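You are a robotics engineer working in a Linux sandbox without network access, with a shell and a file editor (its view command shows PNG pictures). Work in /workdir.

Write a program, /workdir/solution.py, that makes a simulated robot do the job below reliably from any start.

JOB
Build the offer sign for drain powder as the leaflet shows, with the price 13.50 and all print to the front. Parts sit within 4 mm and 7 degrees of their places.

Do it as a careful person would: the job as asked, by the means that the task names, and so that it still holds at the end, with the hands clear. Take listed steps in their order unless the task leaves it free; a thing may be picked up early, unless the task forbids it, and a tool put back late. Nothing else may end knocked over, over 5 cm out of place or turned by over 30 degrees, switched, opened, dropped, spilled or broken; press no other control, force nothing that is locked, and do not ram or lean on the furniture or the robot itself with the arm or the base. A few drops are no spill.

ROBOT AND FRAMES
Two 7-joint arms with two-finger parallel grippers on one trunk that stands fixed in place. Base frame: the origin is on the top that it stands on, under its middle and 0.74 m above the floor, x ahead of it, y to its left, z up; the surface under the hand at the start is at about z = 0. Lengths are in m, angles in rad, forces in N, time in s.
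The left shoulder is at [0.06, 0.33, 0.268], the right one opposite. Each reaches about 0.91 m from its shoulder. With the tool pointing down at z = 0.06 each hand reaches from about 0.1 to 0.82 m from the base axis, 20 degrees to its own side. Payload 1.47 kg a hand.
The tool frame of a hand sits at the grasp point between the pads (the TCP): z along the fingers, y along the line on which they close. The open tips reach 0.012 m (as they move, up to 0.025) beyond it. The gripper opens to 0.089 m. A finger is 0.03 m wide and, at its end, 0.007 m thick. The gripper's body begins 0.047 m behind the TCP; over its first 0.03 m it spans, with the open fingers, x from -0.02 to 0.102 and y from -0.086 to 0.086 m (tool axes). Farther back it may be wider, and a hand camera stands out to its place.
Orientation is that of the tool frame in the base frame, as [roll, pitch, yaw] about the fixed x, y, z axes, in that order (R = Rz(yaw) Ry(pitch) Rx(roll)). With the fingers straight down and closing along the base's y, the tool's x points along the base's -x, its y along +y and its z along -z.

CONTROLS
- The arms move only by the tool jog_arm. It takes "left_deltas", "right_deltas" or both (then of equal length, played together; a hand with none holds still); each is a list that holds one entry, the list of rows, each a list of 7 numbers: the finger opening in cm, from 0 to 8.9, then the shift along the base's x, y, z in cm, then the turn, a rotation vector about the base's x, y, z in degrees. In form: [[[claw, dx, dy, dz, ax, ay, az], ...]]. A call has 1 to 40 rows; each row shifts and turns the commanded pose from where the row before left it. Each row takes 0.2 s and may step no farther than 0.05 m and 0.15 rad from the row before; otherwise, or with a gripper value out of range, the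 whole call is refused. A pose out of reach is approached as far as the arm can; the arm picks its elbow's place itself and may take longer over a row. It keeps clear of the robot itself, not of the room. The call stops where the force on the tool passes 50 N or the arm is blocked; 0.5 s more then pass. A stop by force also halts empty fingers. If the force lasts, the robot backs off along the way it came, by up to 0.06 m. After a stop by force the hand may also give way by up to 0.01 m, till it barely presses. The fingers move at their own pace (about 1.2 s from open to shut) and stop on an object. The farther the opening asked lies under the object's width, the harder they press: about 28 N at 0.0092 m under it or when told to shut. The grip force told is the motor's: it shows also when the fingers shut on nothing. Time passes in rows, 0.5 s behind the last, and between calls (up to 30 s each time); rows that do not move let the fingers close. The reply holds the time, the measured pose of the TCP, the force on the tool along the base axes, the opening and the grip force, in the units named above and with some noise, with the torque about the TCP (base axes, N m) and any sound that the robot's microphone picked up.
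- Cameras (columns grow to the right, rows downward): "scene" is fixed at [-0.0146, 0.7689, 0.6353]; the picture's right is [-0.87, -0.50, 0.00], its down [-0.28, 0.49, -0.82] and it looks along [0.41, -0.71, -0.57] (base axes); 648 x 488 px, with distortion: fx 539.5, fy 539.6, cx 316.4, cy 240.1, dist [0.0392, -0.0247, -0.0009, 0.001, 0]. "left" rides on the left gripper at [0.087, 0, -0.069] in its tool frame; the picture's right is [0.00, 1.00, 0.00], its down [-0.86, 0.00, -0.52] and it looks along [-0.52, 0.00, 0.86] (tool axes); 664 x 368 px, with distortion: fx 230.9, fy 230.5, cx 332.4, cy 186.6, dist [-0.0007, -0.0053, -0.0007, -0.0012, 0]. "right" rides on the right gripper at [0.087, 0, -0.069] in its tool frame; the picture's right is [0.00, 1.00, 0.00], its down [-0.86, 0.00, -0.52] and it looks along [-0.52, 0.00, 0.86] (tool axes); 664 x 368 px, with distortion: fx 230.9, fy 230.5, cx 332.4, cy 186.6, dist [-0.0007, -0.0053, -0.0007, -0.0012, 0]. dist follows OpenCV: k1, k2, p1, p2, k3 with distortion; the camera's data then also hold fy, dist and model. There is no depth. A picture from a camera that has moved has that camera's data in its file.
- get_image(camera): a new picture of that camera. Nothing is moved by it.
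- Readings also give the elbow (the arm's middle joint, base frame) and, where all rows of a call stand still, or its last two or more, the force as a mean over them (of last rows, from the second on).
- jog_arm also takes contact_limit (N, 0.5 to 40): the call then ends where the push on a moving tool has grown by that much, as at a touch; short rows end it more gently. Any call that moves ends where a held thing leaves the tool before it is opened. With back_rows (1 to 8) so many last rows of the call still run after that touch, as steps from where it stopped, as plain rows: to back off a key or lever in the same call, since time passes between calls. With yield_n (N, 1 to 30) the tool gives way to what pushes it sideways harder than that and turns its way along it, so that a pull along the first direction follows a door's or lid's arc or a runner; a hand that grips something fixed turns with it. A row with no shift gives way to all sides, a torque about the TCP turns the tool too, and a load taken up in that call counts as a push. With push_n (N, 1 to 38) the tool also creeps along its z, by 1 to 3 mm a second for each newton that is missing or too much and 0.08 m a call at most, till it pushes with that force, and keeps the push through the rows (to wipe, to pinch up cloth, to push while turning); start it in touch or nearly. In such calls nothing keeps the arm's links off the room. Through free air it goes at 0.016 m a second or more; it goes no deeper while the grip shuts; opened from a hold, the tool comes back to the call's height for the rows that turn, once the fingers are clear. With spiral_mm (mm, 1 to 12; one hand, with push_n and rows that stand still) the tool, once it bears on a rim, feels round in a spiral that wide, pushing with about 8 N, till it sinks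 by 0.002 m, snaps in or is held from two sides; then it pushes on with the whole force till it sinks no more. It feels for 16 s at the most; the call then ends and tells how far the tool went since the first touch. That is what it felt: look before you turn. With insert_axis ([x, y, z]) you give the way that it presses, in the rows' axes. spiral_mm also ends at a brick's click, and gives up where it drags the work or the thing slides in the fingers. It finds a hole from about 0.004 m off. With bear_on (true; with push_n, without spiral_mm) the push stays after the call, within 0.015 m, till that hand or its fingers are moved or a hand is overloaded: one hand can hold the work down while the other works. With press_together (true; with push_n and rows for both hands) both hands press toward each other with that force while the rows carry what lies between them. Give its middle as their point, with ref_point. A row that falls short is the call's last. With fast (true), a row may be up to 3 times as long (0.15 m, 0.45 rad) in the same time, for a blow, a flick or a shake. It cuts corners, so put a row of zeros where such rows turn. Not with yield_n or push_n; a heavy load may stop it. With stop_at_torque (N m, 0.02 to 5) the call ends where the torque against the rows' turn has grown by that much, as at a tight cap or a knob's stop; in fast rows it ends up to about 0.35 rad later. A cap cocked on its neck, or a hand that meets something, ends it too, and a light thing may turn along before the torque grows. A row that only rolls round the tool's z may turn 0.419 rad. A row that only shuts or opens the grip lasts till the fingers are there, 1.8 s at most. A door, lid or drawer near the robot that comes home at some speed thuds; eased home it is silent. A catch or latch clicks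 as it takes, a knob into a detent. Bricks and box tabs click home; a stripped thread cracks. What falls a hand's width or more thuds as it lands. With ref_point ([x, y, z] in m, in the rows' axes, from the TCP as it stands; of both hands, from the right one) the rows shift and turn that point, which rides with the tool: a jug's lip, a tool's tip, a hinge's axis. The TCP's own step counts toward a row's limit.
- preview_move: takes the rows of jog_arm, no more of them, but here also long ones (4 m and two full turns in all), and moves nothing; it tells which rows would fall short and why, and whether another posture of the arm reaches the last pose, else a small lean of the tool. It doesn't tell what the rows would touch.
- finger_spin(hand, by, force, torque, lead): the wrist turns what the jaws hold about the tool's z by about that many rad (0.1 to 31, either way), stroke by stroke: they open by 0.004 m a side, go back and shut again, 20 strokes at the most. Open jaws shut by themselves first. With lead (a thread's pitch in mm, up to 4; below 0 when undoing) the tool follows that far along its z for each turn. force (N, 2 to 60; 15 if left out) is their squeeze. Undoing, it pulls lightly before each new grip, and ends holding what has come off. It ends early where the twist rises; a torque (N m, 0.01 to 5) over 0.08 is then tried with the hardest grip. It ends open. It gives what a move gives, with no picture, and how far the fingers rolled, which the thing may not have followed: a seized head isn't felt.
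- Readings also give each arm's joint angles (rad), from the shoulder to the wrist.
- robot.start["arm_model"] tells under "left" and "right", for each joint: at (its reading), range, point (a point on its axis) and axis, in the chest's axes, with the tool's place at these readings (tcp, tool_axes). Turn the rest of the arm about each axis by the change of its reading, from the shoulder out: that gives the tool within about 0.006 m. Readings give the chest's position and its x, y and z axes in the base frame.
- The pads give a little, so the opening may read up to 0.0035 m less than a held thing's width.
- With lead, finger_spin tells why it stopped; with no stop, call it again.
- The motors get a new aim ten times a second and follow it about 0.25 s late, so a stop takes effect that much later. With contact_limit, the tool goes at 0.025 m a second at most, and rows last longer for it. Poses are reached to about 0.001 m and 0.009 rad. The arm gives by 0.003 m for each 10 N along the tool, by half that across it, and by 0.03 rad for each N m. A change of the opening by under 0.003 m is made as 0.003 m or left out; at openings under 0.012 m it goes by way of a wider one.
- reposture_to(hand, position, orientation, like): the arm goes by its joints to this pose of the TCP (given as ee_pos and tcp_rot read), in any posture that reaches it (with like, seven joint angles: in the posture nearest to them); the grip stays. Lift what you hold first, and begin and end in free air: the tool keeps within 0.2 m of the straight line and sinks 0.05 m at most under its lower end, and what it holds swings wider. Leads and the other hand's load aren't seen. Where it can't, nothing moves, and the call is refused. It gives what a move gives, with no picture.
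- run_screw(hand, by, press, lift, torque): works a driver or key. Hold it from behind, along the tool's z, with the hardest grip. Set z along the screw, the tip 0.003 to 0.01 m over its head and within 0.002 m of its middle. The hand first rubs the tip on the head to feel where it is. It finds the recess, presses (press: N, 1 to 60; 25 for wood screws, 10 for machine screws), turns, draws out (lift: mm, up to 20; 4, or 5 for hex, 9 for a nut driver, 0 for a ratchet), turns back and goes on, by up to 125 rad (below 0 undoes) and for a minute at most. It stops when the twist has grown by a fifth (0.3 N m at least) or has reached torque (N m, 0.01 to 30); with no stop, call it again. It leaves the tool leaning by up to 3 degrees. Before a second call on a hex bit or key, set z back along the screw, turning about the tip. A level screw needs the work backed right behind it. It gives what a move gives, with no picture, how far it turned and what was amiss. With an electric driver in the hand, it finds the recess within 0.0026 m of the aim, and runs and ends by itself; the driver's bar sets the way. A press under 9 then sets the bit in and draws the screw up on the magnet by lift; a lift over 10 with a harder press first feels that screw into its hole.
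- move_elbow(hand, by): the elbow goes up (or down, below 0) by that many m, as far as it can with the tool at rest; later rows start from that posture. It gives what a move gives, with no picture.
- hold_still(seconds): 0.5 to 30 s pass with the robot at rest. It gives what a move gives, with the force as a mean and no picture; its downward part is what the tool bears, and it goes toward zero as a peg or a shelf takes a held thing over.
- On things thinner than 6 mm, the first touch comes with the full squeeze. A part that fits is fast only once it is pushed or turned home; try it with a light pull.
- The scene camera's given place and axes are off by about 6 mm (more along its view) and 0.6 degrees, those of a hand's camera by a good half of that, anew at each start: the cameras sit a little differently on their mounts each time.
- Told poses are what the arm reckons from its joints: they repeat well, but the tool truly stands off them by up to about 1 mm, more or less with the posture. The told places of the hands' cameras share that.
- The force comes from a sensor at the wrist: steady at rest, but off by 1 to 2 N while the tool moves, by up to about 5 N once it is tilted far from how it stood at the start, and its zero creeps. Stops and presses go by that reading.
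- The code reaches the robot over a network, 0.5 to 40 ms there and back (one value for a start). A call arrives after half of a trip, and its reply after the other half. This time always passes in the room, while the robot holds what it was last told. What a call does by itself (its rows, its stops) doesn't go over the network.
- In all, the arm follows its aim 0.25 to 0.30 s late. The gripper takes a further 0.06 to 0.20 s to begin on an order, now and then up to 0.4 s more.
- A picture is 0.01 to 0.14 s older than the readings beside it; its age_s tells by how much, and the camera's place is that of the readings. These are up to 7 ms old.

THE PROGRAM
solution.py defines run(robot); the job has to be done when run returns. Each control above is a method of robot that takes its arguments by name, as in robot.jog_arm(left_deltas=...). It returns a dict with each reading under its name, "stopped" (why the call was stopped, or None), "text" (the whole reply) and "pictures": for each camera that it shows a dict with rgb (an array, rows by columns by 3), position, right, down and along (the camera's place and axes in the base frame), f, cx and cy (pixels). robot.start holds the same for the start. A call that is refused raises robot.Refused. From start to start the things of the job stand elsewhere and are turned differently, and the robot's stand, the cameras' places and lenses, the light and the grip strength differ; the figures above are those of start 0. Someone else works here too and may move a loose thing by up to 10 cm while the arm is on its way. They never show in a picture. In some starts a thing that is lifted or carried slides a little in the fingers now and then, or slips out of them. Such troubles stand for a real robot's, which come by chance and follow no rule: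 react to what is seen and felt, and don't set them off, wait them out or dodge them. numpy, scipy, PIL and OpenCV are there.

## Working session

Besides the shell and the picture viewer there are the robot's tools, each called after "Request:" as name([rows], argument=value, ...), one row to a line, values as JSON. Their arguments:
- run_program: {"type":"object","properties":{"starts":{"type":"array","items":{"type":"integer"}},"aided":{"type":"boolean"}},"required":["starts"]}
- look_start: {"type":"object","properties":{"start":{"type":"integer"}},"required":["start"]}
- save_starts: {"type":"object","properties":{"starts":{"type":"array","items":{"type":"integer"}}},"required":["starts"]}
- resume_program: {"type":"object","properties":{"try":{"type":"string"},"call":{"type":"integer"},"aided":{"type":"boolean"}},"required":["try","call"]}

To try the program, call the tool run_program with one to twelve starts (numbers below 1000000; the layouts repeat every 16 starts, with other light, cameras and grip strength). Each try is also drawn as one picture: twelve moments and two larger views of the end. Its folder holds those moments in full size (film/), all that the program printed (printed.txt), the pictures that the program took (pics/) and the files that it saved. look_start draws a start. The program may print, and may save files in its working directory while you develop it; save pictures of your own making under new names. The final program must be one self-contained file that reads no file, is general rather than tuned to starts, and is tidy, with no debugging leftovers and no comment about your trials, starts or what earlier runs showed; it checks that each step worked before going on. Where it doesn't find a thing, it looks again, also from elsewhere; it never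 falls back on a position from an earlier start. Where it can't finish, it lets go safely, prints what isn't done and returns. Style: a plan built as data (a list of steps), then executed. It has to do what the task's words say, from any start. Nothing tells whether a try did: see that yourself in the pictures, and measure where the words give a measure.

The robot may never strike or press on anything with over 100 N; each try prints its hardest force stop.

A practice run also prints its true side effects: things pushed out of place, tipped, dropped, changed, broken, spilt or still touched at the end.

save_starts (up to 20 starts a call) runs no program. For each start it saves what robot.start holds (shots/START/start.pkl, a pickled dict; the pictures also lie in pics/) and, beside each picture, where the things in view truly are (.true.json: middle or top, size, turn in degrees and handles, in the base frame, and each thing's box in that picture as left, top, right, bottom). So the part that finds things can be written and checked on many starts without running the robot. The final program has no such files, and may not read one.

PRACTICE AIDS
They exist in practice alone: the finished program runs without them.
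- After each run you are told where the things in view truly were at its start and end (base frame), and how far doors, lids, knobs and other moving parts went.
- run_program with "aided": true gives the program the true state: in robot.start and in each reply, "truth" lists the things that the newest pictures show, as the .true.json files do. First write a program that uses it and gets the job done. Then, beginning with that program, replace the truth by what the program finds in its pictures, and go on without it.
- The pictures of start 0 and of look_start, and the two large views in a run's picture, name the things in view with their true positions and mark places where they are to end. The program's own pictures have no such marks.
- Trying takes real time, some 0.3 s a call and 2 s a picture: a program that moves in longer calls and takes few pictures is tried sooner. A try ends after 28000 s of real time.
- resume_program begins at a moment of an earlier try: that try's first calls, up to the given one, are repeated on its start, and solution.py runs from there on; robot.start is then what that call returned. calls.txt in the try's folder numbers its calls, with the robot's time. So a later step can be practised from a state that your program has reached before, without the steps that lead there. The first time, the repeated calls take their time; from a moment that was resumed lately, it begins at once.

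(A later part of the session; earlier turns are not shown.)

```bash
cd /workdir && ls dev runs | head -100 && wc dev/p*.py && cat dev/build.sh
```

```text
dev:
build.sh
debug.py
ed.py
errs.py
f0.py
f1.py
f1.sh
f2.py
f3.py
fin.py
g1.py
g2.py
g3.py
g4.py
g5.py
g6.py
g7.py
h1.py
h2.py
h3.py
h4.py
h5.py
heads.txt
hv.py
hv2.py
hv3.py
hv4.py
hv5.py
hv6.py
k1.py
k2.py
k3.py
k4.py
k5.py
kin0.py
l1.py
l2.py
l3.py
ld.py
lib0.py
m_base.npy
m_lbase.npy
mont.py
off.py
old1
old2
old3
old4
p1_model.py
p2_arm.py
p3_vision.py
p3b_fallen.py
p3c_scene.py
p4_job.py
probe2.py
r1.py
r2.py
rec.sh
slides.py
sum.sh
t1.py
t2.py
t3.py
t4.py
t5.py
v1.py
v2.py
v3.py
v4.py
v5.py
vis0.py
w1.py
x_drop.py
x_grip.py
x_hand.py
x_inject.py

runs:
002_start1
003_start4
004_start4
005_start12
006_start1
007_start9
008_start9
009_start0
009_start1
009_start2
009_start3
009_start4
009_start5
009_start6
009_start7
010_start10
010_start11
010_start12
010_start13
010_start14
   247   1112   9026 dev/p1_model.py
   274   1463  13441 dev/p2_arm.py
   385   2477  20435 dev/p3_vision.py
   101    783   6466 dev/p3b_fallen.py
   228   1383  11607 dev/p3c_scene.py
   629   3468  31390 dev/p4_job.py
   497   2392  21537 dev/probe2.py
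  2361  13078 113902 total
#!/bin/bash
cd /workdir
cat dev/p1_model.py dev/p2_arm.py dev/p3_vision.py dev/p3b_fallen.py dev/p3c_scene.py dev/p4_job.py > solution.py
if [ "$1" = dbg ]; then cat dev/debug.py >> solution.py; fi
python3 -c "import ast;ast.parse(open('solution.py').read())" && wc -l solution.py
```

```bash
cd /workdir && cat dev/p4_job.py
```

```text
# ---------------------------------------------------------------- the job

class Fitting(NamedTuple):
    """Where a part goes: its foot in the host's frame, how deep the two overlap, how much of it the fingers cover."""
    part: str
    host: str
    seat: tuple
    depth: float
    grip: float


ATTEMPTS = 10
OVERVIEWS = [(0.32, 0.27, -180), (0.25, 0.1, 0)]
FURTHER_VIEWS = [(0.42, 0.1, -180), (0.3, 0.45, 0), (0.3, 0.2, -90), (0.3, 0.2, 90), (0.25, 0.55, -180)]
BASE_VIEWS = [(0.24, -270), (0.19, -180), (0.17, -90)]
ON_THE_RIM = (0, 4.5)
RIM_TRIES = np.array([(0, 0), ON_THE_RIM, (0, 0), (0, 0.9), (0, -0.9), (1, 0), (-1, 0), (0, 1.8), (0, -1.8),
                      (1, 1), (-1, -1), (1, -1), (-1, 1), (2.2, 0), (-2.2, 0), (0, 2.8), (0, -2.8),
                      (3.4, 0), (-3.4, 0)]) / 1000
DRAWS = np.array([(reach * np.cos(way), reach * np.sin(way), 0)
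                  for reach in (0.03, 0.06, 0.09, 0.12, 0.16) for way in np.radians(np.arange(0, 360, 20))])
WIDEST_GRIP, RUN_UP = 0.07, 0.08
TABLE_MIDDLE = (0.33, 0, 0)
TABLE_SPOTS = np.array([(x, y, 0) for x in (0.2, 0.48) for y in (-0.45, -0.15, 0.15, 0.45)])


def span_of(part, hold):
    return np.abs(hold[:3, 1]) @ part.size


def opening_for(span):
    return span + (0.024 if span < 0.02 else 0.018)


def holds_for(size, grip, pitches, shifts):
    """Ways to take a box by its front and back, as the tool's pose in its frame, with a cost; cheapest first."""
    width, _, height = size
    holds = []
    for pitch, shift, flip in itertools.product(np.radians(pitches), shifts, (0, np.pi)):
        if abs(shift) <= max(width / 2 - 0.012, 0):
            depth = min(grip - 0.019 * np.cos(pitch) - 0.016 * np.sin(pitch), 0.04 - 0.04 * pitch)
            pads = frame((shift, 0, height - depth), (0, 0, flip)) @ DOWN @ frame(turn=(0, pitch, 0))
            holds.append((3 * pitch + 25 * abs(shift) + (25 * shift) ** 2, pads @ frame((0, 0, -PAD_MIDDLE))))
    return sorted(holds, key=lambda each: each[0])


def carrying_holds(part, grip):
    """A thick part is too heavy to be carried by anything but its middle."""
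    return holds_for(part.size, grip, (0, 15, 30, 40), (0,) if part.thick else (0, 0.012, -0.012, 0.03, -0.03))


def rests(part):
    """The poses in which a part lies squarely on the table over the origin, with its size along the room's axes."""
    for turn in Rotation.create_group("O"):
        size = np.abs(turn.as_matrix()) @ part.size
        if turn.as_matrix()[1].sum() > 0:
            yield frame((0, 0, size[2] / 2), turn.as_rotvec()) @ frame(-part.middle), size


def best_rest(part, hold):
    """The rest in which a hold can leave a part nearest to upright: the quarter turns still to go, and its pose."""
    best = np.inf, None
    for rest, _ in rests(part):
        turns = round(1 - rest[2, 2] + abs(rest[2, 1]) * (part.size[0] > WIDEST_GRIP))
        if turns < best[0] and (rest @ hold)[2, 2] < -0.49:
            lows = [edge_points([block], 1)[:, 2].min() for block in hand_blocks(rest @ hold, 0)]
            if min(lows) > -0.001 and min(lows[:2]) > 0.012:
                best = turns, rest
    return best


def turning_holds(part):
    """Ways to take a part from any side. They cost by the turns that they leave to go, their span and their lever."""
    holds = []
    for rest, size in rests(part):
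        shifts = (0, 0.012, -0.012, 0.02, -0.02, 0.04, -0.04)
        for cost, hold in holds_for(size, min(size[2] - 0.0005, 0.036), (0, 25, 45, 60), shifts):
            hold = inverse(rest) @ hold
            lever = np.linalg.norm(apply(hold, (0, 0, PAD_MIDDLE)) - part.middle) * part.size.prod()
            if size[1] < WIDEST_GRIP:
                holds.append((cost + 10 * best_rest(part, hold)[0] + 40 * size[1] + 6e5 * lever, hold))
    return sorted(holds, key=lambda each: each[0])


def pressing_holds(part):
    """Poses of the tool in a lying part's frame, in which the shut fingers are about to bear on its upper side."""
    holds, along = [], np.eye(3)[part.size.argmax()] * part.size
    rise = (part.size / 2 / (np.abs(part.pose[2, :3]) + 1e-6)).min() + 0.004
    for pitch, share, yaw in itertools.product(np.radians([5, 30, 45, 60]), (0, 0.3, -0.3), range(0, 360, 30)):
        tip = hand_down(*apply(part.pose, part.middle + share * along) + (0, 0, rise), np.radians(yaw))
        pose = tip @ frame(turn=(0, pitch, 0)) @ frame((0.016, 0, -finger_reach(0)))
        holds.append((pitch + 4 * abs(share), inverse(part.pose) @ pose))
    return sorted(holds, key=lambda each: each[0])


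def slides_freely(blocks, draw, things):
    """Whether blocks stay clear of things on a straight way, or as clear as they are."""
    room = min(gap_between(blocks, things, 0.02) - 0.001, 0.01)
    return all(gap_between([(frame(draw * share) @ pose, half) for pose, half in blocks], things, 0.02) > room
               for share in (0.25, 0.5, 0.75, 1))


class Pickup(NamedTuple):
    """Where the part in hand came from, and the tool's pose in its frame as it was gripped."""
    parent: Body
    place: np.ndarray
    hold: np.ndarray

    @property
    def pose(self):
        return self.place if self.parent is None else self.parent.pose @ self.place


class Job:
    def __init__(self, robot):
        self.rig, self.scene = Rig(robot), Scene()
        self.arms, self.kit = list(self.rig.arms.values()), self.scene.kit
        self.pickup = None

    # ------------------------------------------------------------ getting about

    def held_by(self, arm):
        return next((body for body in self.kit.values() if body.parent is arm), None)

    def surroundings(self, part):
        return self.scene.blocks(part) + [self.scene.leaflet] * (self.scene.leaflet is not None)

    def tallest(self, but=None):
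        return max([0.13] + [edge_points([block], 1)[:, 2].max() for block in self.scene.blocks(but)])

    def clear_height(self, pose, part=None, hold=None):
        """The height of the TCP at which a hand, and the part it holds so, pass just over all of the kit."""
        hand = hand_blocks(pose, 0) + (part.blocks(pose @ inverse(hold)) if part else [])
        return self.tallest(part) + (0.035 if part else 0.02) + pose[2, 3] - edge_points(hand, 1)[:, 2].min()

    def may_graze_leaflet(self, arm, route):
        if self.scene.leaflet is None:
            return True
        part = self.held_by(arm)
        hand = edge_points(hand_blocks(np.eye(4), arm.claw) + (part.blocks(part.place) if part else []), 0.03)
        return distances(np.vstack([apply(pose, hand) for pose in arm.sweep(route)]), [self.scene.leaflet]).min() < 0.06

    def cross(self, arm, goal):
        """Takes a hand with its load over all things to a pose."""
        part = self.held_by(arm)
        load = (part, inverse(part.place)) if part else ()
        height = max(self.clear_height(pose, *load) for pose in (arm.pose, goal)) + (0.055 if part else 0.07)
        arm.rise(height)
        route = arm.route(goal, height)
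        if self.may_graze_leaflet(arm, route):
            height += max(LEAFLET_TOP - self.tallest(part) - 0.02, 0)
            arm.rise(height)
            route = arm.route(goal, height)
        for pose, posture in route:
            arm.swing(pose, posture)
        arm.set_claw(arm.claw)

    def park(self, arm):
        if not arm.is_at(arm.parking, 0.01, 0.1):
            self.cross(arm, arm.parking)

    def travel(self, arm, goal):
        self.park(arm.other)
        self.cross(arm, goal)

    # ------------------------------------------------------------ looking

    def look(self, arm):
        return Shot(self.rig.call("get_image", camera=arm.side)["pictures"][arm.side], arm)

    def looks(self, views):
        """A picture from each pair of arm and pose that can be reached."""
        for arm, pose in views:
            if np.isfinite(arm.postures_for([pose])[1]):
                try:
                    self.travel(arm, pose)
                except NoWay:
                    continue
                yield self.look(arm)

    def overviews(self, arms, spots):
        return [(arm, hand_down(x, arm.sign * y, 0.4, np.radians(yaw))) for arm in arms for x, y, yaw in spots]

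    def nearer_first(self, spot):
        return sorted(self.arms, key=lambda arm: -arm.sign * spot[1])

    def views_round(self, spot, height):
        """Views from a height of a spot on the table, from four sides."""
        return [(arm, hand_down(*spot[:2], height, yaw) @ frame((0.4 * height - 0.08, 0, 0)))
                for arm in self.nearer_first(spot) for yaw in np.radians([-180, 0, -90, 90])]

    def front_views(self, place, height):
        """Views of the front of what stands at a place, at a height."""
        views = []
        for arm, slope, side in itertools.product(self.nearer_first(place[:3, 3]), (42, 30), (0, 25, -25)):
            pose = (place @ frame((0, 0, height), (0, 0, np.radians(90 + side))) @ DOWN
                    @ frame(turn=(0, np.radians(25 - slope), 0)) @ frame((0.033, 0, -0.22)))
            views.append((arm, raised(pose, max(self.clear_height(pose) - pose[2, 3], 0))))
        return views

    def find(self, body, shots, views):
        """Locates a body in the pictures at hand or, failing that, in new ones from the views."""
        more = self.looks(views)
        while len(shots) < 2 or not self.scene.search(shots, body):
            shot = next(more, None)
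            if shot is None:
                raise Trouble(f"the {body.name} is not to be found")
            shots = [*shots[-2:], shot]

    def find_again(self, arm, root):
        """Looks round for a thing that is not where it was."""
        if not root.thick:
            return self.recover(root)
        self.find(root, [], self.views_round(root.pose[:3, 3], 0.4)
                  + self.overviews([arm, arm.other], OVERVIEWS + FURTHER_VIEWS))

    def examine(self, body, test, height=0.03, views=8):
        """Looks at a body's front, from so many places at the most, till a picture passes a test."""
        for _ in range(3):
            for shot in itertools.islice(self.looks(self.front_views(body.pose, height)), views):
                if not self.scene.follow(shot, body.root):
                    self.find_again(shot.arm, body.root)
                    break
                if test(shot):
                    return True
            else:
                break
        return False

    def calibrate(self, arm):
        """Measures how a camera sits on its hand, from views of the base. Returns the pictures."""
        base = self.kit["base"]
        for _ in range(3):
            arm.mount, arm.calibrated = np.eye(4), False
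            shots = list(self.looks(self.overviews([arm], OVERVIEWS)))
            self.find(base, shots, self.overviews([arm], FURTHER_VIEWS))
            x, y = base.pose[:2, 3]
            close = list(self.looks([(arm, hand_down(x, y, z, np.radians(yaw))) for z, yaw in BASE_VIEWS]))
            self.scene.calibrate(shots + close)
            if close and all(least_match(shot, [base], self.scene.bodies) > 0.5 for shot in close):
                return shots + close
        raise Trouble(f"the {arm.side} camera's views of the base do not agree")

    def survey(self):
        """Finds all things and reads their print."""
        for arm in self.arms:
            arm.rise(0.33)
        shots = [shot for arm in self.arms for shot in self.calibrate(arm)]
        for name in ("head", "card holder", "figure holder", "post holder"):
            self.find(self.kit[name], shots, self.overviews(self.arms[::-1], FURTHER_VIEWS))
        self.scene.calibrate(shots, NARROW)
        ahead = [shot for shot in shots if shot.camera[0, 2] > 0.4 and shot.camera[2, 3] > 0.4]
        self.scene.leaflet = seek_leaflet(ahead, self.scene.bodies)
        if not (any(map(self.scene.read_cards, shots)) or self.examine(self.kit["card holder"], self.scene.read_cards)):
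            raise Trouble("the product cards cannot be told apart")
        if not self.examine(self.kit["figure holder"], self.scene.read_figures):
            raise Trouble("the figures cannot be read")

    # ------------------------------------------------------------ taking

    def choose_hold(self, part, holds, places, refused=(), run_up=0, shut=False):
        """The cost, the arm and the hold that serve best at all these poses of a part.
        With a run-up, the hand comes down so far behind each and goes on along its fingers."""
        things, choice = self.surroundings(part), (np.inf, None, None)
        for cost, hold in holds:
            if cost >= choice[0]:
                break
            ends = [place @ hold for place in places]
            if ends[0][2, 2] > -0.45:
                continue
            ways = []
            for end in ends:
                start = end @ frame((0, 0, -run_up))
                heights = np.linspace(start[2, 3], self.clear_height(end, part, hold) + 0.055, 4)
                ways.append([end] * (run_up > 0) + [at_height(start, z) for z in heights])
            opening = 0 if shut else opening_for(span_of(part, hold))
            gap = min(gap_between(hand_blocks(raised(pose, 0.006), opening), [*things, TABLE])
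                      for pose in (sum(ways, []) if run_up else ends))
            for arm in self.arms:
                if gap < 0.002 or any(arm is other and hold is same for other, same in refused):
                    continue
                total = cost + 100 * max(0.012 - gap, 0)
                for way in ways:
                    if total < choice[0]:
                        total += arm.postures_for(way, things)[1]
                if total < choice[0]:
                    choice = total, arm, hold
        return choice

    def approach(self, arm, part, hold):
        """Brings the open fingers round a part, looking on the way whether it is still there."""
        grasp, root = part.pose @ hold, part.root
        arm.set_claw(opening_for(span_of(part, hold)))
        self.travel(arm, at_height(grasp, self.clear_height(grasp)))
        if not arm.can_move(grasp):
            raise NoWay(f"the {arm.side} hand does not get down to the {part.name}")
        for lift in (0.04, 0):
            if not self.scene.follow(self.look(arm), root):
                self.find_again(arm, root)
                raise Trouble(f"the {root.name} was not where it had been")
            goal = raised(part.pose @ hold, lift)
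            arm.move(at_height(goal, arm.aim[2, 3]))
            arm.move(goal, contact_limit=6)

    def grip(self, part, holds, seats=()):
        """Closes on a part in a hold that also serves at its seats. Returns the arm, or None if there is no hold."""
        refused = []
        while True:
            _, arm, hold = self.choose_hold(part, holds, [part.pose, *seats], refused)
            if arm is None:
                return None
            try:
                self.approach(arm, part, hold)
                break
            except NoWay:
                refused.append((arm, hold))
< truncated lines 319-345 >
...                  and np.isfinite(arm.postures_for([shift @ arm.aim for shift in shifts])[1])):
                cost += self.choose_hold(part, holds, [shifts[-1] @ part.pose, seat])[0]
                if cost < best and arm.can_move(shifts[-1] @ arm.aim):
                    best, way = cost, shifts[-1]
        return way

    def draw_out(self, part, fitting, seat):
        """Takes a part that stands in a corner by one end, and slides it to where it can be picked up."""
        arm = self.grip(part, holds_for(part.size, fitting.grip, (0, 20, 40, 55), np.arange(-0.072, 0.073, 0.012)))
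        if arm is None:
            raise Trouble(f"no hand reaches the {part.name}")
        way = self.way_out(arm, part, carrying_holds(part, fitting.grip), seat)
        if way is not None:
            arm.feel(raised(way @ arm.aim, 0.001), 8)
        self.let_go(arm, part, None, levelled(part.pose))

    def take(self, part, fitting, fussy):
        """Picks a part up and lifts it clear; if fussy, only while it stays deep in the fingers."""
        holds, seat = carrying_holds(part, fitting.grip), self.kit[fitting.host].pose @ frame(fitting.seat)
        arm = self.grip(part, holds, [seat])
        if arm is None and part.parent is None:
            self.draw_out(part, fitting, seat)
            arm = self.grip(part, holds, [seat])
        if arm is None:
            raise Trouble(f"no hand can carry the {part.name} to its seat")
        grasp, before = arm.aim.copy(), self.look(arm)
        arm.move(raised(grasp, 0.035), contact_limit=12)
        self.check_hold(arm, part)
        if self.scene.has_slid(before, self.look(arm), part) and fussy:
            self.lower(arm, part, grasp)
            raise Trouble(f"the {part.name} slid in the fingers as it was lifted")
        arm.rise(self.clear_height(arm.aim, part, inverse(part.place)))
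        self.check_hold(arm, part)

    def check_hold(self, arm, part):
        if not arm.loaded:
            raise Trouble(f"the {part.name} has left the fingers")

    def let_go(self, arm, part, parent, place):
        arm.set_claw(opening_for(arm.span))
        part.parent, part.place = parent, place
        arm.move(raised(arm.aim, 0.06))

    def lower(self, arm, part, grasp):
        """Lowers the part in hand till it stands where it came from, and lets go."""
        arm.feel(raised(grasp, -0.008), 6, 0.0015)
        self.let_go(arm, part, self.pickup.parent, self.pickup.place)

    def put_back(self, arm, part):
        grasp = self.pickup.pose @ self.pickup.hold
        self.travel(arm, at_height(grasp, self.clear_height(grasp, part, inverse(part.place))))
        arm.feel(raised(grasp, 0.05), 6)
        self.lower(arm, part, grasp)

    # ------------------------------------------------------------ after a fall

    def seek(self, arm, part, fitting):
        """Finds a part that is out of the fingers where it came from or in its seat, or else recovers it."""
        home, seat, spot = self.pickup[:2], (self.kit[fitting.host], frame(fitting.seat)), arm.pose[:3, 3]
        near_home = np.linalg.norm(spot[:2] - (self.pickup.pose @ self.pickup.hold)[:2, 3]) < 0.03
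        part.parent, part.place = home
        arm.rise(self.clear_height(arm.pose))
        arm.set_claw(OPEN)
        for part.parent, part.place in [home, seat] if near_home else [seat, home]:
            if part.parent and self.examine(part, lambda shot: self.scene.shows_front(shot, part), views=3):
                return
        part.put(None)
        self.recover(part, spot)

    def circle(self, part):
        """Pictures of a part from its four sides, however it lies."""
        middle, level = apply(part.pose, part.middle), part.pose[:2, np.abs(part.pose[2, :3]).argmin()]
        sides = [frame(middle, (0, 0, np.arctan2(*level[::-1]) + k * np.pi / 2)) for k in range(4)]
        return [shot for side in sides for shot in itertools.islice(self.looks(self.front_views(side, 0)), 1)]

    def find_fallen(self, part, spot):
        """Looks for a part where it is thought to be, round a spot, then all over the table. Returns close views."""
        spots = iter([spot, *sorted(TABLE_SPOTS, key=lambda each: np.linalg.norm(each - spot))])
        while not (part.located and self.scene.follow_loose(shots := self.circle(part), part)):
            spot = next(spots, None)
            if spot is None:
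                raise Lost(f"the {part.name} has fallen and is not to be found")
            self.scene.search_fallen(list(itertools.islice(self.looks(self.views_round(spot, 0.3)), 4)), part)
        return shots

    def most_open(self, part, spots):
        """The order of spots on the table from the roomy and central ones on."""
        room = np.minimum(distances(spots, self.surroundings(part)), 0.13)
        return np.argsort(0.25 * np.linalg.norm(spots - TABLE_MIDDLE, axis=1) - room)

    def open_places(self, arm, part, hold, holds):
        """Poses in the open, in the best rest, where an arm can set a part down and one of the holds takes it on."""
        turns, rest = best_rest(part, hold)
        spots = np.mgrid[0.22:0.55:0.04, -0.4:0.41:0.04, 0:1].reshape(3, -1).T
        for spot in spots[self.most_open(part, spots)[:60:4]]:
            places = [frame(spot, (0, 0, yaw)) @ rest for yaw in np.radians(np.arange(0, 360, 45))]
            costs = [self.choose_hold(part, [(0, hold)], [place], [(arm.other, hold)])[0] for place in places]
            costs = [cost + (self.choose_hold(part, holds, [place], (), RUN_UP)[0] if cost < 3 else np.inf)
                     for cost, place in zip(costs, places)]
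            if min(costs) < 10 * max(turns, 1):
                yield places[np.argmin(costs)]

    def reach_in(self, arm, goal, opening, depth):
        """Brings a hand along its fingers to a pose, and down till it touches or is so much deeper."""
        start = goal @ frame((0, 0, -RUN_UP))
        arm.set_claw(opening)
        self.travel(arm, at_height(start, self.clear_height(start)))
        arm.move(start, contact_limit=6)
        if not arm.feel(raised(goal, 0.005), 6):
            arm.feel(raised(goal, -depth), 3, 0.0012)
        return start

    def turn_over(self, arm, part, hold, holds):
        """Takes a part as it lies and sets it down in the open, as near to upright as the hold allows."""
        origin, opening = part.pose, opening_for(span_of(part, hold))
        start = self.reach_in(arm, origin @ hold, opening, 0)
        if not self.close_on(arm, part, hold) or arm.feel(raised(arm.aim, 0.005), 12) or arm.feel(start, 12):
            arm.set_claw(opening)
            part.put(origin)
            arm.move(start, contact_limit=12)
            raise Trouble("it did not come along")
        for place in itertools.chain(self.open_places(arm, part, hold, holds), [origin]):
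            self.pickup = Pickup(None, place, inverse(part.place))
            with suppress(NoWay):
                return self.put_back(arm, part)
        raise Trouble("it cannot be set down")

    def drag(self, part, passed):
        """Draws a part that no hand can take toward the open, under shut fingers; passes over so many ways."""
        things, presses = self.surroundings(part), pressing_holds(part)
        draws = (draw for draw in DRAWS[self.most_open(part, apply(part.pose, part.middle) + DRAWS)]
                 if slides_freely(part.blocks(raised(part.pose, 0.003)), draw, things))
        for draw in itertools.islice(draws, passed, None):
            _, arm, hold = self.choose_hold(part, presses, [part.pose, frame(draw) @ part.pose], (), RUN_UP, shut=True)
            if arm:
                self.reach_in(arm, part.pose @ hold, 0, 0.012)
                start = arm.aim.copy()
                arm.feel(frame(draw) @ start, 10)
                part.put(arm.aim @ inverse(start) @ part.pose)
                arm.move(arm.aim @ frame((0, 0, -RUN_UP)), contact_limit=12)
                return arm.set_claw(OPEN)
        raise Lost(f"the {part.name} has fallen out of reach")

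    def recover(self, part, spot=None):
        """Finds a fallen part and, a quarter turn at a time, stands it upright on the table."""
        holds, tried, drags = turning_holds(part), [], itertools.count()
        for _ in range(ATTEMPTS):
            shots = self.find_fallen(part, part.pose[:3, 3] if part.located else spot)
            if self.scene.read_print(shots, part) and part.pose[2, 2] > 0.995 and part.pose[2, 3] < 0.004:
                return part.put(levelled(part.pose))
            _, arm, hold = self.choose_hold(part, holds, [part.pose], tried, RUN_UP)
            tried.append((arm, hold))
            try:
                if arm:
                    self.turn_over(arm, part, hold, holds)
                else:
                    self.drag(part, next(drags))
            except Trouble as trouble:
                if isinstance(trouble, Lost) or (part.parent and arm.loaded):
                    raise Lost(trouble) from None
                print(f"While standing the {part.name} up: {trouble}.")
                if part.parent:
                    spot = arm.pose[:3, 3]
                    part.put(None)
                    arm.set_claw(OPEN)
        raise Lost(f"the {part.name} has fallen and no hand gets it upright")

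    # ------------------------------------------------------------ fitting

    def sight_host(self, shot, part, host):
        self.check_hold(shot.arm, part)
        if part.thick and not self.scene.follow_held(shot, part, 0.02, 0.25):
            self.put_back(shot.arm, part)
            raise Trouble(f"the {part.name} had shifted in the fingers")
        if not self.scene.follow(shot, host.root):
            self.find_again(shot.arm, host.root)
            raise Trouble(f"the {host.root.name} was not where it had been")

    def insert(self, part, fitting):
        """Brings a held part over its seat and lowers it till it stands deep in it."""
        arm, host, rim = part.parent, self.kit[fitting.host], fitting.depth

        def tool_at(height, aside=(0, 0)):
            return host.pose @ frame(np.add(fitting.seat, (*aside, height))) @ inverse(part.place)

        def foot_height():
            return (inverse(host.pose) @ part.pose)[2, 3] - fitting.seat[2]

        high = self.clear_height(tool_at(0), part, inverse(part.place))
        sides = (0.09, -0.09) if part.thick else (0,)
        shot = next(self.looks([(arm, at_height(tool_at(0, (0, side)), high)) for side in sides]), None)
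        if shot is None:
            raise Trouble(f"the {arm.side} hand does not reach the {host.name}")
        self.sight_host(shot, part, host)
        for attempt, aside in enumerate(RIM_TRIES):
            arm.move(at_height(tool_at(0, aside), arm.aim[2, 3]))
            if not arm.feel(tool_at(rim + 0.012, aside), 6):
                if not part.thick:
                    self.sight_host(self.look(arm), part, host)
                arm.move(at_height(tool_at(0, aside), arm.aim[2, 3]))
                if not (arm.feel(tool_at(rim + 0.007, aside), 6) or arm.feel(tool_at(-0.01, aside), 4, 0.0012)):
                    raise Trouble(f"the {part.name} did not meet the {host.name}")
            arm.push_on(tool_at(-0.01)[2, 3])
            self.check_hold(arm, part)
            if foot_height() < rim - 0.006:
                return
            if attempt == 1:
                # A part that has slid in the fingers stops high even in its seat; the rim tells how low it hangs.
                part.put(raised(part.pose, min(rim - foot_height(), 0)), arm)
            arm.move(raised(arm.aim, 0.01 if attempt else rim + 0.008))
        if part.thick:
            self.put_back(arm, part)
        raise Trouble(f"the {part.name} did not go in")

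    def assemble(self, fitting):
        """Fits a part; after a mishap it finds out how things stand and goes on from there."""
        part, host = self.kit[fitting.part], self.kit[fitting.host]
        for attempt in range(ATTEMPTS):
            try:
                if isinstance(part.parent, Arm) and not part.parent.loaded:
                    self.seek(part.parent, part, fitting)
                if part.parent is not host and not isinstance(part.parent, Arm):
                    self.take(part, fitting, fussy=attempt < ATTEMPTS / 2)
                if part.parent is not host:
                    arm = part.parent
                    self.insert(part, fitting)
                    self.let_go(arm, part, host, frame(fitting.seat))
                    shot = self.look(arm)
                    if not (self.scene.follow(shot, host.root) and self.scene.shows(shot, part)):
                        self.seek(arm, part, fitting)
            except Trouble as trouble:
                if isinstance(trouble, Lost) or not part.located:
                    raise
                print(f"While fitting the {part.name}: {trouble}.")
            if part.parent is host:
                if any(other.host == part.name for other in FITTINGS):
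                    self.scene.wobbly.append(part)
                return
        raise Trouble(f"it failed {ATTEMPTS} times")

    def inspect(self):
        """Looks from the front for every part of the sign, and reads the price."""
        unseen = {fitting.part for fitting in FITTINGS}

        def all_seen(shot):
            unseen.difference_update([name for name in unseen if self.scene.shows_front(shot, self.kit[name])])
            return not unseen

        if not self.examine(self.kit["base"], all_seen, height=0.15, views=4):
            raise Trouble(f"no picture shows these in their places: {', '.join(sorted(unseen))}")

    def withdraw(self, arm):
        """Sets down what a hand still holds and takes it out of the way."""
        part = self.held_by(arm)
        if part and arm.loaded:
            self.put_back(arm, part)
        self.park(arm)


PRICE = "1350"
FITTINGS = [Fitting("drain powder card", "base", (0, -0.04, 0.014), 0.0105, 0.035),
            Fitting("post", "base", (0, 0.012, 0.014), 0.028, 0.05),
            Fitting("head", "post", (0, 0, 0.1), 0.02, 0.036),
            *(Fitting(f"figure {figure}", "head", (x, TILE_ROW, 0.026), 0.014, 0.045)
              for figure, x in zip(PRICE, TILE_SLOTS)),
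            Fitting("offer card", "head", (0, CARD_ROW, 0.024), 0.016, 0.059)]
PLAN = [("find the parts", Job.survey, ()),
        *((f"fit the {fitting.part}", Job.assemble, (fitting,)) for fitting in FITTINGS),
        ("check the sign", Job.inspect, ())]


def run(robot):
    job = Job(robot)
    for done, (task, action, arguments) in enumerate(PLAN):
        try:
            action(job, *arguments)
        except Trouble as trouble:
            print(f"Stopped: {trouble}. Not done: {', '.join(step[0] for step in PLAN[done:])}.")
            break
        print(f"Done: {task}.")
    for arm in job.arms:
        try:
            job.withdraw(arm)
        except Trouble as trouble:
            print(f"The {arm.side} hand is not clear: {trouble}.")
```

```bash
cd /workdir && sed -n 315,350p dev/p4_job.py; cat dev/p2_arm.py
```

```text
                self.approach(arm, part, hold)
                break
            except NoWay:
                refused.append((arm, hold))
        if not self.close_on(arm, part, hold):
            self.find_again(arm, part.root)
            raise Trouble(f"the fingers did not close on the {part.name}")
        return arm

    def close_on(self, arm, part, hold):
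        """Shuts the fingers, and opens them again unless they have the part. Returns whether they have."""
        arm.span = span_of(part, hold)
        arm.set_claw(0)
        if not arm.loaded:
            arm.set_claw(min(max(opening_for(arm.span), arm.width + 0.01), OPEN))
            return False
        self.pickup = Pickup(part.parent, part.place, hold)
        off = twist(inverse(arm.pose) @ part.pose @ hold) * (1, 0, 1, 0, 1, 0)
        part.put(arm.pose @ frame(off[:3], off[3:]) @ inverse(hold), arm)
        return True

    def way_out(self, arm, part, holds, seat):
        """The short, free, straight way along the table to where one of the holds serves best."""
        things = [*self.surroundings(part), *TRUNK, *(each.column() for each in self.arms)]
        blocks = part.blocks() + hand_blocks(raised(arm.aim, 0.006), opening_for(arm.span))
        best, way = np.inf, None
        for draw in DRAWS:
            cost = 20 * np.linalg.norm(draw)
            shifts = [frame(draw * share) for share in (0.25, 0.5, 0.75, 1)]
            if (cost < best and (shifts[-1] @ part.pose)[0, 3] > 0.03 and slides_freely(blocks, draw, things)
                    and np.isfinite(arm.postures_for([shift @ arm.aim for shift in shifts])[1])):
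                cost += self.choose_hold(part, holds, [shifts[-1] @ part.pose, seat])[0]
                if cost < best and arm.can_move(shifts[-1] @ arm.aim):
                    best, way = cost, shifts[-1]
        return way

# ---------------------------------------------------------------- the arms

OPEN, PAD_MIDDLE = 0.089, 0.006
TRUNK = [Box(-0.018, 0, 0.186, 0.06, 0.075, 0.115).block(np.eye(4)),
         Box(0, 0, 0.086, 0.086, 0, 0.075).block(np.eye(4)),
         beam((0.005, 0, 0.11), (-0.14, 0, 0.63), 0.018)]
TRUNK_POINTS = edge_points(TRUNK, 0.03)
COLUMN_ROOM = 0.07
SWING_RADIUS = 0.38
SWIVELS = np.array([0, 0.4, -0.4, 0.8, -0.8])


def finger_reach(opening):
    """How far the tips lie beyond the TCP."""
    return 0.025 - 0.013 * (opening / OPEN) ** 2.5


def hand_blocks(pose, opening):
    """Gripper body, camera and fingers."""
    boxes = [Box(-0.01, 0, 0.1, 0.11, -0.16, -0.075), Box(0.072, 0, 0.064, 0.04, -0.11, -0.047)]
    tip, side = finger_reach(opening), opening / 2
    for offset, thickness, start, end in [(0.0055, 0.011, tip - 0.06, tip), (0.0175, 0.025, -0.08, tip - 0.041),
                                          (0.025, 0.034, -0.08, tip - 0.062)]:
        boxes += [Box(0, sign * (side + offset), 0.032, thickness, start, end) for sign in (-1, 1)]
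    return [box.block(pose) for box in boxes]


class Arm:
    """One arm: its readings, its kinematics and its moves."""

    def __init__(self, rig, side):
        self.rig, self.side = rig, side
        model = rig.state["arm_model"][side]
        chest = np.array(rig.state["chest position"])
        self.rest, self.limits = np.array(model["at"]), np.array(model["range"])
        self.points, self.axes = np.array(model["point"]) + chest, np.array(model["axis"])
        self.axes /= np.linalg.norm(self.axes, axis=1, keepdims=True)
        tool_turn = Rotation.from_matrix(np.transpose(model["tool_axes"])).as_rotvec()
        self.tool = frame(np.array(model["tcp"]) + chest, tool_turn)
        self.sign = np.sign(self.points[0, 1])
        self.aim = self.pose
        self.claw, self.span = OPEN, 0
        self.mount, self.calibrated = np.eye(4), False
        self.parking = hand_down(-0.42, self.sign * 0.46, 0.38, -self.sign * 0.3)
        self.parked = [self.column(), *self.link_blocks(self.solve(self.parking, self.seeds(self.parking))[0][0])]

    @property
    def other(self):
        return next(arm for arm in self.rig.arms.values() if arm is not self)

    def reading(self, name):
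        return np.array(self.rig.state[f"{self.side}_{name}"])

    @property
    def pose(self):
        return frame(self.reading("ee_pos"), Rotation.from_euler("xyz", self.reading("tcp_rot")).as_rotvec())

    @property
    def joints(self):
        return self.reading("joint angles")

    @property
    def width(self):
        return float(self.reading("gripper_width"))

    @property
    def loaded(self):
        """Whether the fingers are as far apart as what they last closed on is thick."""
        return max(self.span - 0.004, 0.001) < self.width < self.span + 0.002

    def chain(self, postures):
        """Tool poses, joint points and joint axes for rows of joint angles."""
        count = len(postures)
        turns = Rotation.from_rotvec((self.axes * (postures - self.rest)[..., None]).reshape(-1, 3))
        turns = turns.as_matrix().reshape(count, 7, 3, 3)
        carry = np.tile(np.eye(4), (count, 1, 1))
        points, axes = np.zeros((2, count, 7, 3))
        for joint in range(7):
            points[:, joint] = carry[:, :3, :3] @ self.points[joint] + carry[:, :3, 3]
            axes[:, joint] = carry[:, :3, :3] @ self.axes[joint]
            carry[:, :3, :3] = carry[:, :3, :3] @ turns[:, joint]
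            carry[:, :3, 3] = points[:, joint] - carry[:, :3, :3] @ self.points[joint]
        return carry @ self.tool, points, axes

    def seeds(self, goal):
        """Rough postures that face a pose, one for each swivel of the elbow."""
        x, y = goal[:2, 3] - self.points[0, :2]
        bearing = np.arctan2(y, x) * np.sign(self.axes[0, 2])
        return np.array([[bearing, -0.3, swivel, 2.2, 0, 1.2, 0] for swivel in SWIVELS])

    def solve(self, goal, seeds):
        """Postures for a pose, each keeping its seed's third joint, and which of them reach it."""
        postures = np.array(seeds, float)
        for _ in range(40):
            tools, points, axes = self.chain(postures)
            turn = Rotation.from_matrix(goal[:3, :3] @ tools[:, :3, :3].transpose(0, 2, 1)).as_rotvec()
            error = np.hstack([goal[:3, 3] - tools[:, :3, 3], 0.3 * turn])
            slope = np.concatenate([np.cross(axes, tools[:, None, :3, 3] - points), 0.3 * axes], axis=2)
            slope[:, 2] = 0
            damped = slope.transpose(0, 2, 1) @ slope + 2e-4 * np.eye(6)
            step = (slope @ np.linalg.solve(damped, error[..., None]))[..., 0]
            postures += step / np.maximum(1, np.abs(step).max(axis=1, keepdims=True) / 0.5)
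            postures[:, :6] = np.clip(postures[:, :6], *self.limits[:6].T)
        postures[:, 6] = (postures[:, 6] + np.pi) % (2 * np.pi) - np.pi
        return postures, np.linalg.norm(error, axis=1) < 0.001

    def column(self):
        shoulder = self.points[0]
        return beam(shoulder * [1, 1, 0], shoulder + [0, 0, 0.06], 0.052)

    def link_blocks(self, posture=None):
        """Upper arm, forearm and wrist."""
        points = self.chain(np.array([self.joints if posture is None else posture]))[1][0]
        return [beam(points[a], points[b], 0.045) for a, b in [(1, 3), (3, 4), (4, 6)]]

    def blocks(self):
        """The whole arm as it stands."""
        return [self.column(), *self.link_blocks(), *hand_blocks(self.pose, self.width)]

    def strain(self, posture, hand, obstacles):
        """How awkward a posture is: swivelled, near joint limits, or near the robot or things."""
        margin = np.minimum(posture - self.limits[:, 0], self.limits[:, 1] - posture)
        if margin.min() < 0.05:
            return np.inf
        upper, fore, wrist = self.link_blocks(posture)
        columns = np.array([arm.points[0, :2] for arm in (self, self.other)])
        own = min(distances(hand, [upper, *TRUNK, *self.other.parked[1:]]).min(),
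                  np.linalg.norm(hand[hand[:, 2] < 0.33, None, :2] - columns, axis=2).min(initial=1) - COLUMN_ROOM,
                  distances(edge_points([wrist], 0.04), [self.column(), *TRUNK]).min(),
                  distances(TRUNK_POINTS, [upper, fore]).min())
        room = distances(obstacles, [upper, fore, wrist]).min()
        if own < 0 or room < 0.02:
            return np.inf
        return (0.5 * abs(posture[2]) + 6 * np.maximum(0.3 - margin, 0).sum()
                + 40 * max(0.04 - own, 0) + 20 * max(0.08 - room, 0))

    def postures_for(self, goals, obstacles=()):
        """The least strained postures for a row of poses near each other, and their worst strain."""
        seeds = self.seeds(goals[0])
        obstacles = edge_points([*self.other.parked, *obstacles], 0.03)
        strains, path = np.zeros(len(seeds)), []
        for goal in goals:
            postures, reached = self.solve(goal, seeds)
            if path:
                reached &= np.abs(postures - seeds).max(axis=1) < 1.5
            strains[~reached] = np.inf
            hand = edge_points(hand_blocks(goal, 0.058), 0.02)
            for k in np.flatnonzero(np.isfinite(strains)):
                strains[k] = max(strains[k], self.strain(postures[k], hand, obstacles))
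            path.append(postures)
            seeds = postures
        best = strains.argmin()
        return [postures[best] for postures in path], strains[best]

    def rows_to(self, goal, step=0.03, turn_step=0.12):
        shift, turn = goal[:3, 3] - self.aim[:3, 3], turn_between(self.aim, goal)
        if np.linalg.norm(turn) < 0.001:
            turn = np.zeros(3)
        count = int(max(np.linalg.norm(shift) / step, np.linalg.norm(turn) / turn_step)) + 1
        return [[self.claw * 100, *(shift * 100 / count), *(np.degrees(turn) / count)]] * count

    def jog(self, rows, **options):
        """Runs rows and keeps track of the commanded pose. Returns why it stopped, if it did."""
        stopped = None
        for first in range(0, len(rows), 40):
            batch = [[float(value) for value in row] for row in rows[first:first + 40]]
            stopped = self.rig.call("jog_arm", **{f"{self.side}_deltas": [batch]}, **options)["stopped"]
            for row in np.array(batch):
                self.aim[:3, :3] = frame(turn=np.radians(row[4:]))[:3, :3] @ self.aim[:3, :3]
                self.aim[:3, 3] += row[1:4] / 100
            if stopped:
                break
        if stopped or not self.is_at(self.aim, 0.002, 0.015):
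            self.aim = self.pose
        return stopped

    def is_at(self, goal, distance, angle):
        return (np.linalg.norm(goal[:3, 3] - self.pose[:3, 3]) < distance
                and np.linalg.norm(turn_between(self.pose, goal)) < angle)

    def can_move(self, goal):
        reply = self.rig.robot.preview_move(**{f"{self.side}_deltas": [self.rows_to(goal)[:40]]})
        return "short" not in reply["text"]

    def move(self, goal, **options):
        """A straight move that has to arrive."""
        for _ in range(2):
            stopped = self.jog(self.rows_to(goal) + [[self.claw * 100] + [0] * 6], **options)
            if stopped:
                raise Trouble(f"the {self.side} hand was stopped: {stopped}")
            if self.is_at(goal, 0.002, 0.015):
                return
        raise NoWay(f"the {self.side} hand fell short")

    def feel(self, goal, force, step=0.03):
        """A straight move that ends at a touch of this force. Returns whether it touched."""
        return bool(self.jog(self.rows_to(goal, step), contact_limit=force))

    def push_on(self, floor):
        """Pushes down from a touch, past the drag of a tight slot, for as long as that gains any depth."""
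        height = np.inf
        while self.aim[2, 3] < height - 0.001:
            height = self.aim[2, 3]
            self.feel(at_height(self.aim, floor), 8, 0.0012)

    def set_claw(self, opening):
        self.claw = opening
        self.jog([[opening * 100] + [0] * 6])

    def swing(self, goal, posture, splits=2):
        """A move by the joints through free air. If it is refused, it is tried straight or in two halves."""
        try:
            reply = self.rig.call("reposture_to", hand=self.side, position=goal[:3, 3].tolist(),
                                  orientation=Rotation.from_matrix(goal[:3, :3]).as_euler("xyz").tolist(),
                                  like=posture.tolist())
        except self.rig.robot.Refused as refusal:
            if self.is_at(goal, 0.3, 0.8) and self.can_move(goal):
                return self.move(goal)
            if not splits:
                raise NoWay(f"the {self.side} arm finds no way: {refusal}") from None
            halfway = (self.joints[None] + posture) / 2
            pose = self.chain(halfway)[0][0]
            pose[2, 3] = max(pose[2, 3], (self.pose[2, 3] + goal[2, 3]) / 2)
            self.swing(pose, self.solve(pose, halfway)[0][0], splits - 1)
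            return self.swing(goal, posture, splits - 1)
        self.aim = goal.copy() if self.is_at(goal, 0.003, 0.02) else self.pose
        if reply["stopped"]:
            raise Trouble(f"the {self.side} arm was stopped: {reply['stopped']}")
        if not self.is_at(goal, 0.025, 0.15):
            raise NoWay(f"the {self.side} arm did not arrive")

    def rise(self, height):
        """Goes straight up; where the arm can't, it does the rest by its joints."""
        goal = raised(self.aim, height - self.aim[2, 3])
        if height - self.aim[2, 3] > 0.003:
            stopped = self.jog(self.rows_to(goal))
            if stopped:
                raise Trouble(f"the {self.side} hand was stopped: {stopped}")
            if self.pose[2, 3] < height - 0.03:
                self.swing(goal, self.joints)

    def route(self, goal, height):
        """Pairs of pose and posture that lead across at a height, near the shoulder, and down to a goal."""
        goals = [goal] if goal[2, 3] > height - 0.003 else [goal, at_height(goal, height)]
        postures, strain = self.postures_for(goals)
        if not np.isfinite(strain):
            raise NoWay(f"the {self.side} arm does not reach there")
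        route, change = [], postures[-1] - self.joints
        stages = int(abs(change[0] + change[2]) / 0.9) + 1
        for stage in range(1, stages):
            posture = self.joints + change * stage / stages
            pose, shoulder = self.chain(posture[None])[0][0], self.points[0, :2]
            pose[:2, 3] = shoulder + SWING_RADIUS * (pose[:2, 3] - shoulder) / np.linalg.norm(pose[:2, 3] - shoulder)
            pose[2, 3] = max(pose[2, 3], height + 0.05)
            route.append((pose, self.solve(pose, [posture])[0][0]))
        return route + list(zip(goals[::-1], postures[::-1]))

    def sweep(self, route):
        """Poses that the tool passes on a route."""
        postures = [self.joints, *(posture for _, posture in route)]
        return self.chain(np.vstack([np.linspace(a, b, 12) for a, b in zip(postures, postures[1:])]))[0]


class Rig:
    """The robot with its newest readings."""

    def __init__(self, robot):
        self.robot, self.state = robot, dict(robot.start)
        self.arms = {side: Arm(self, side) for side in ("right", "left")}

    def call(self, control, **arguments):
        reply = getattr(self.robot, control)(**arguments)
        self.state.update(reply)
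        return reply
```

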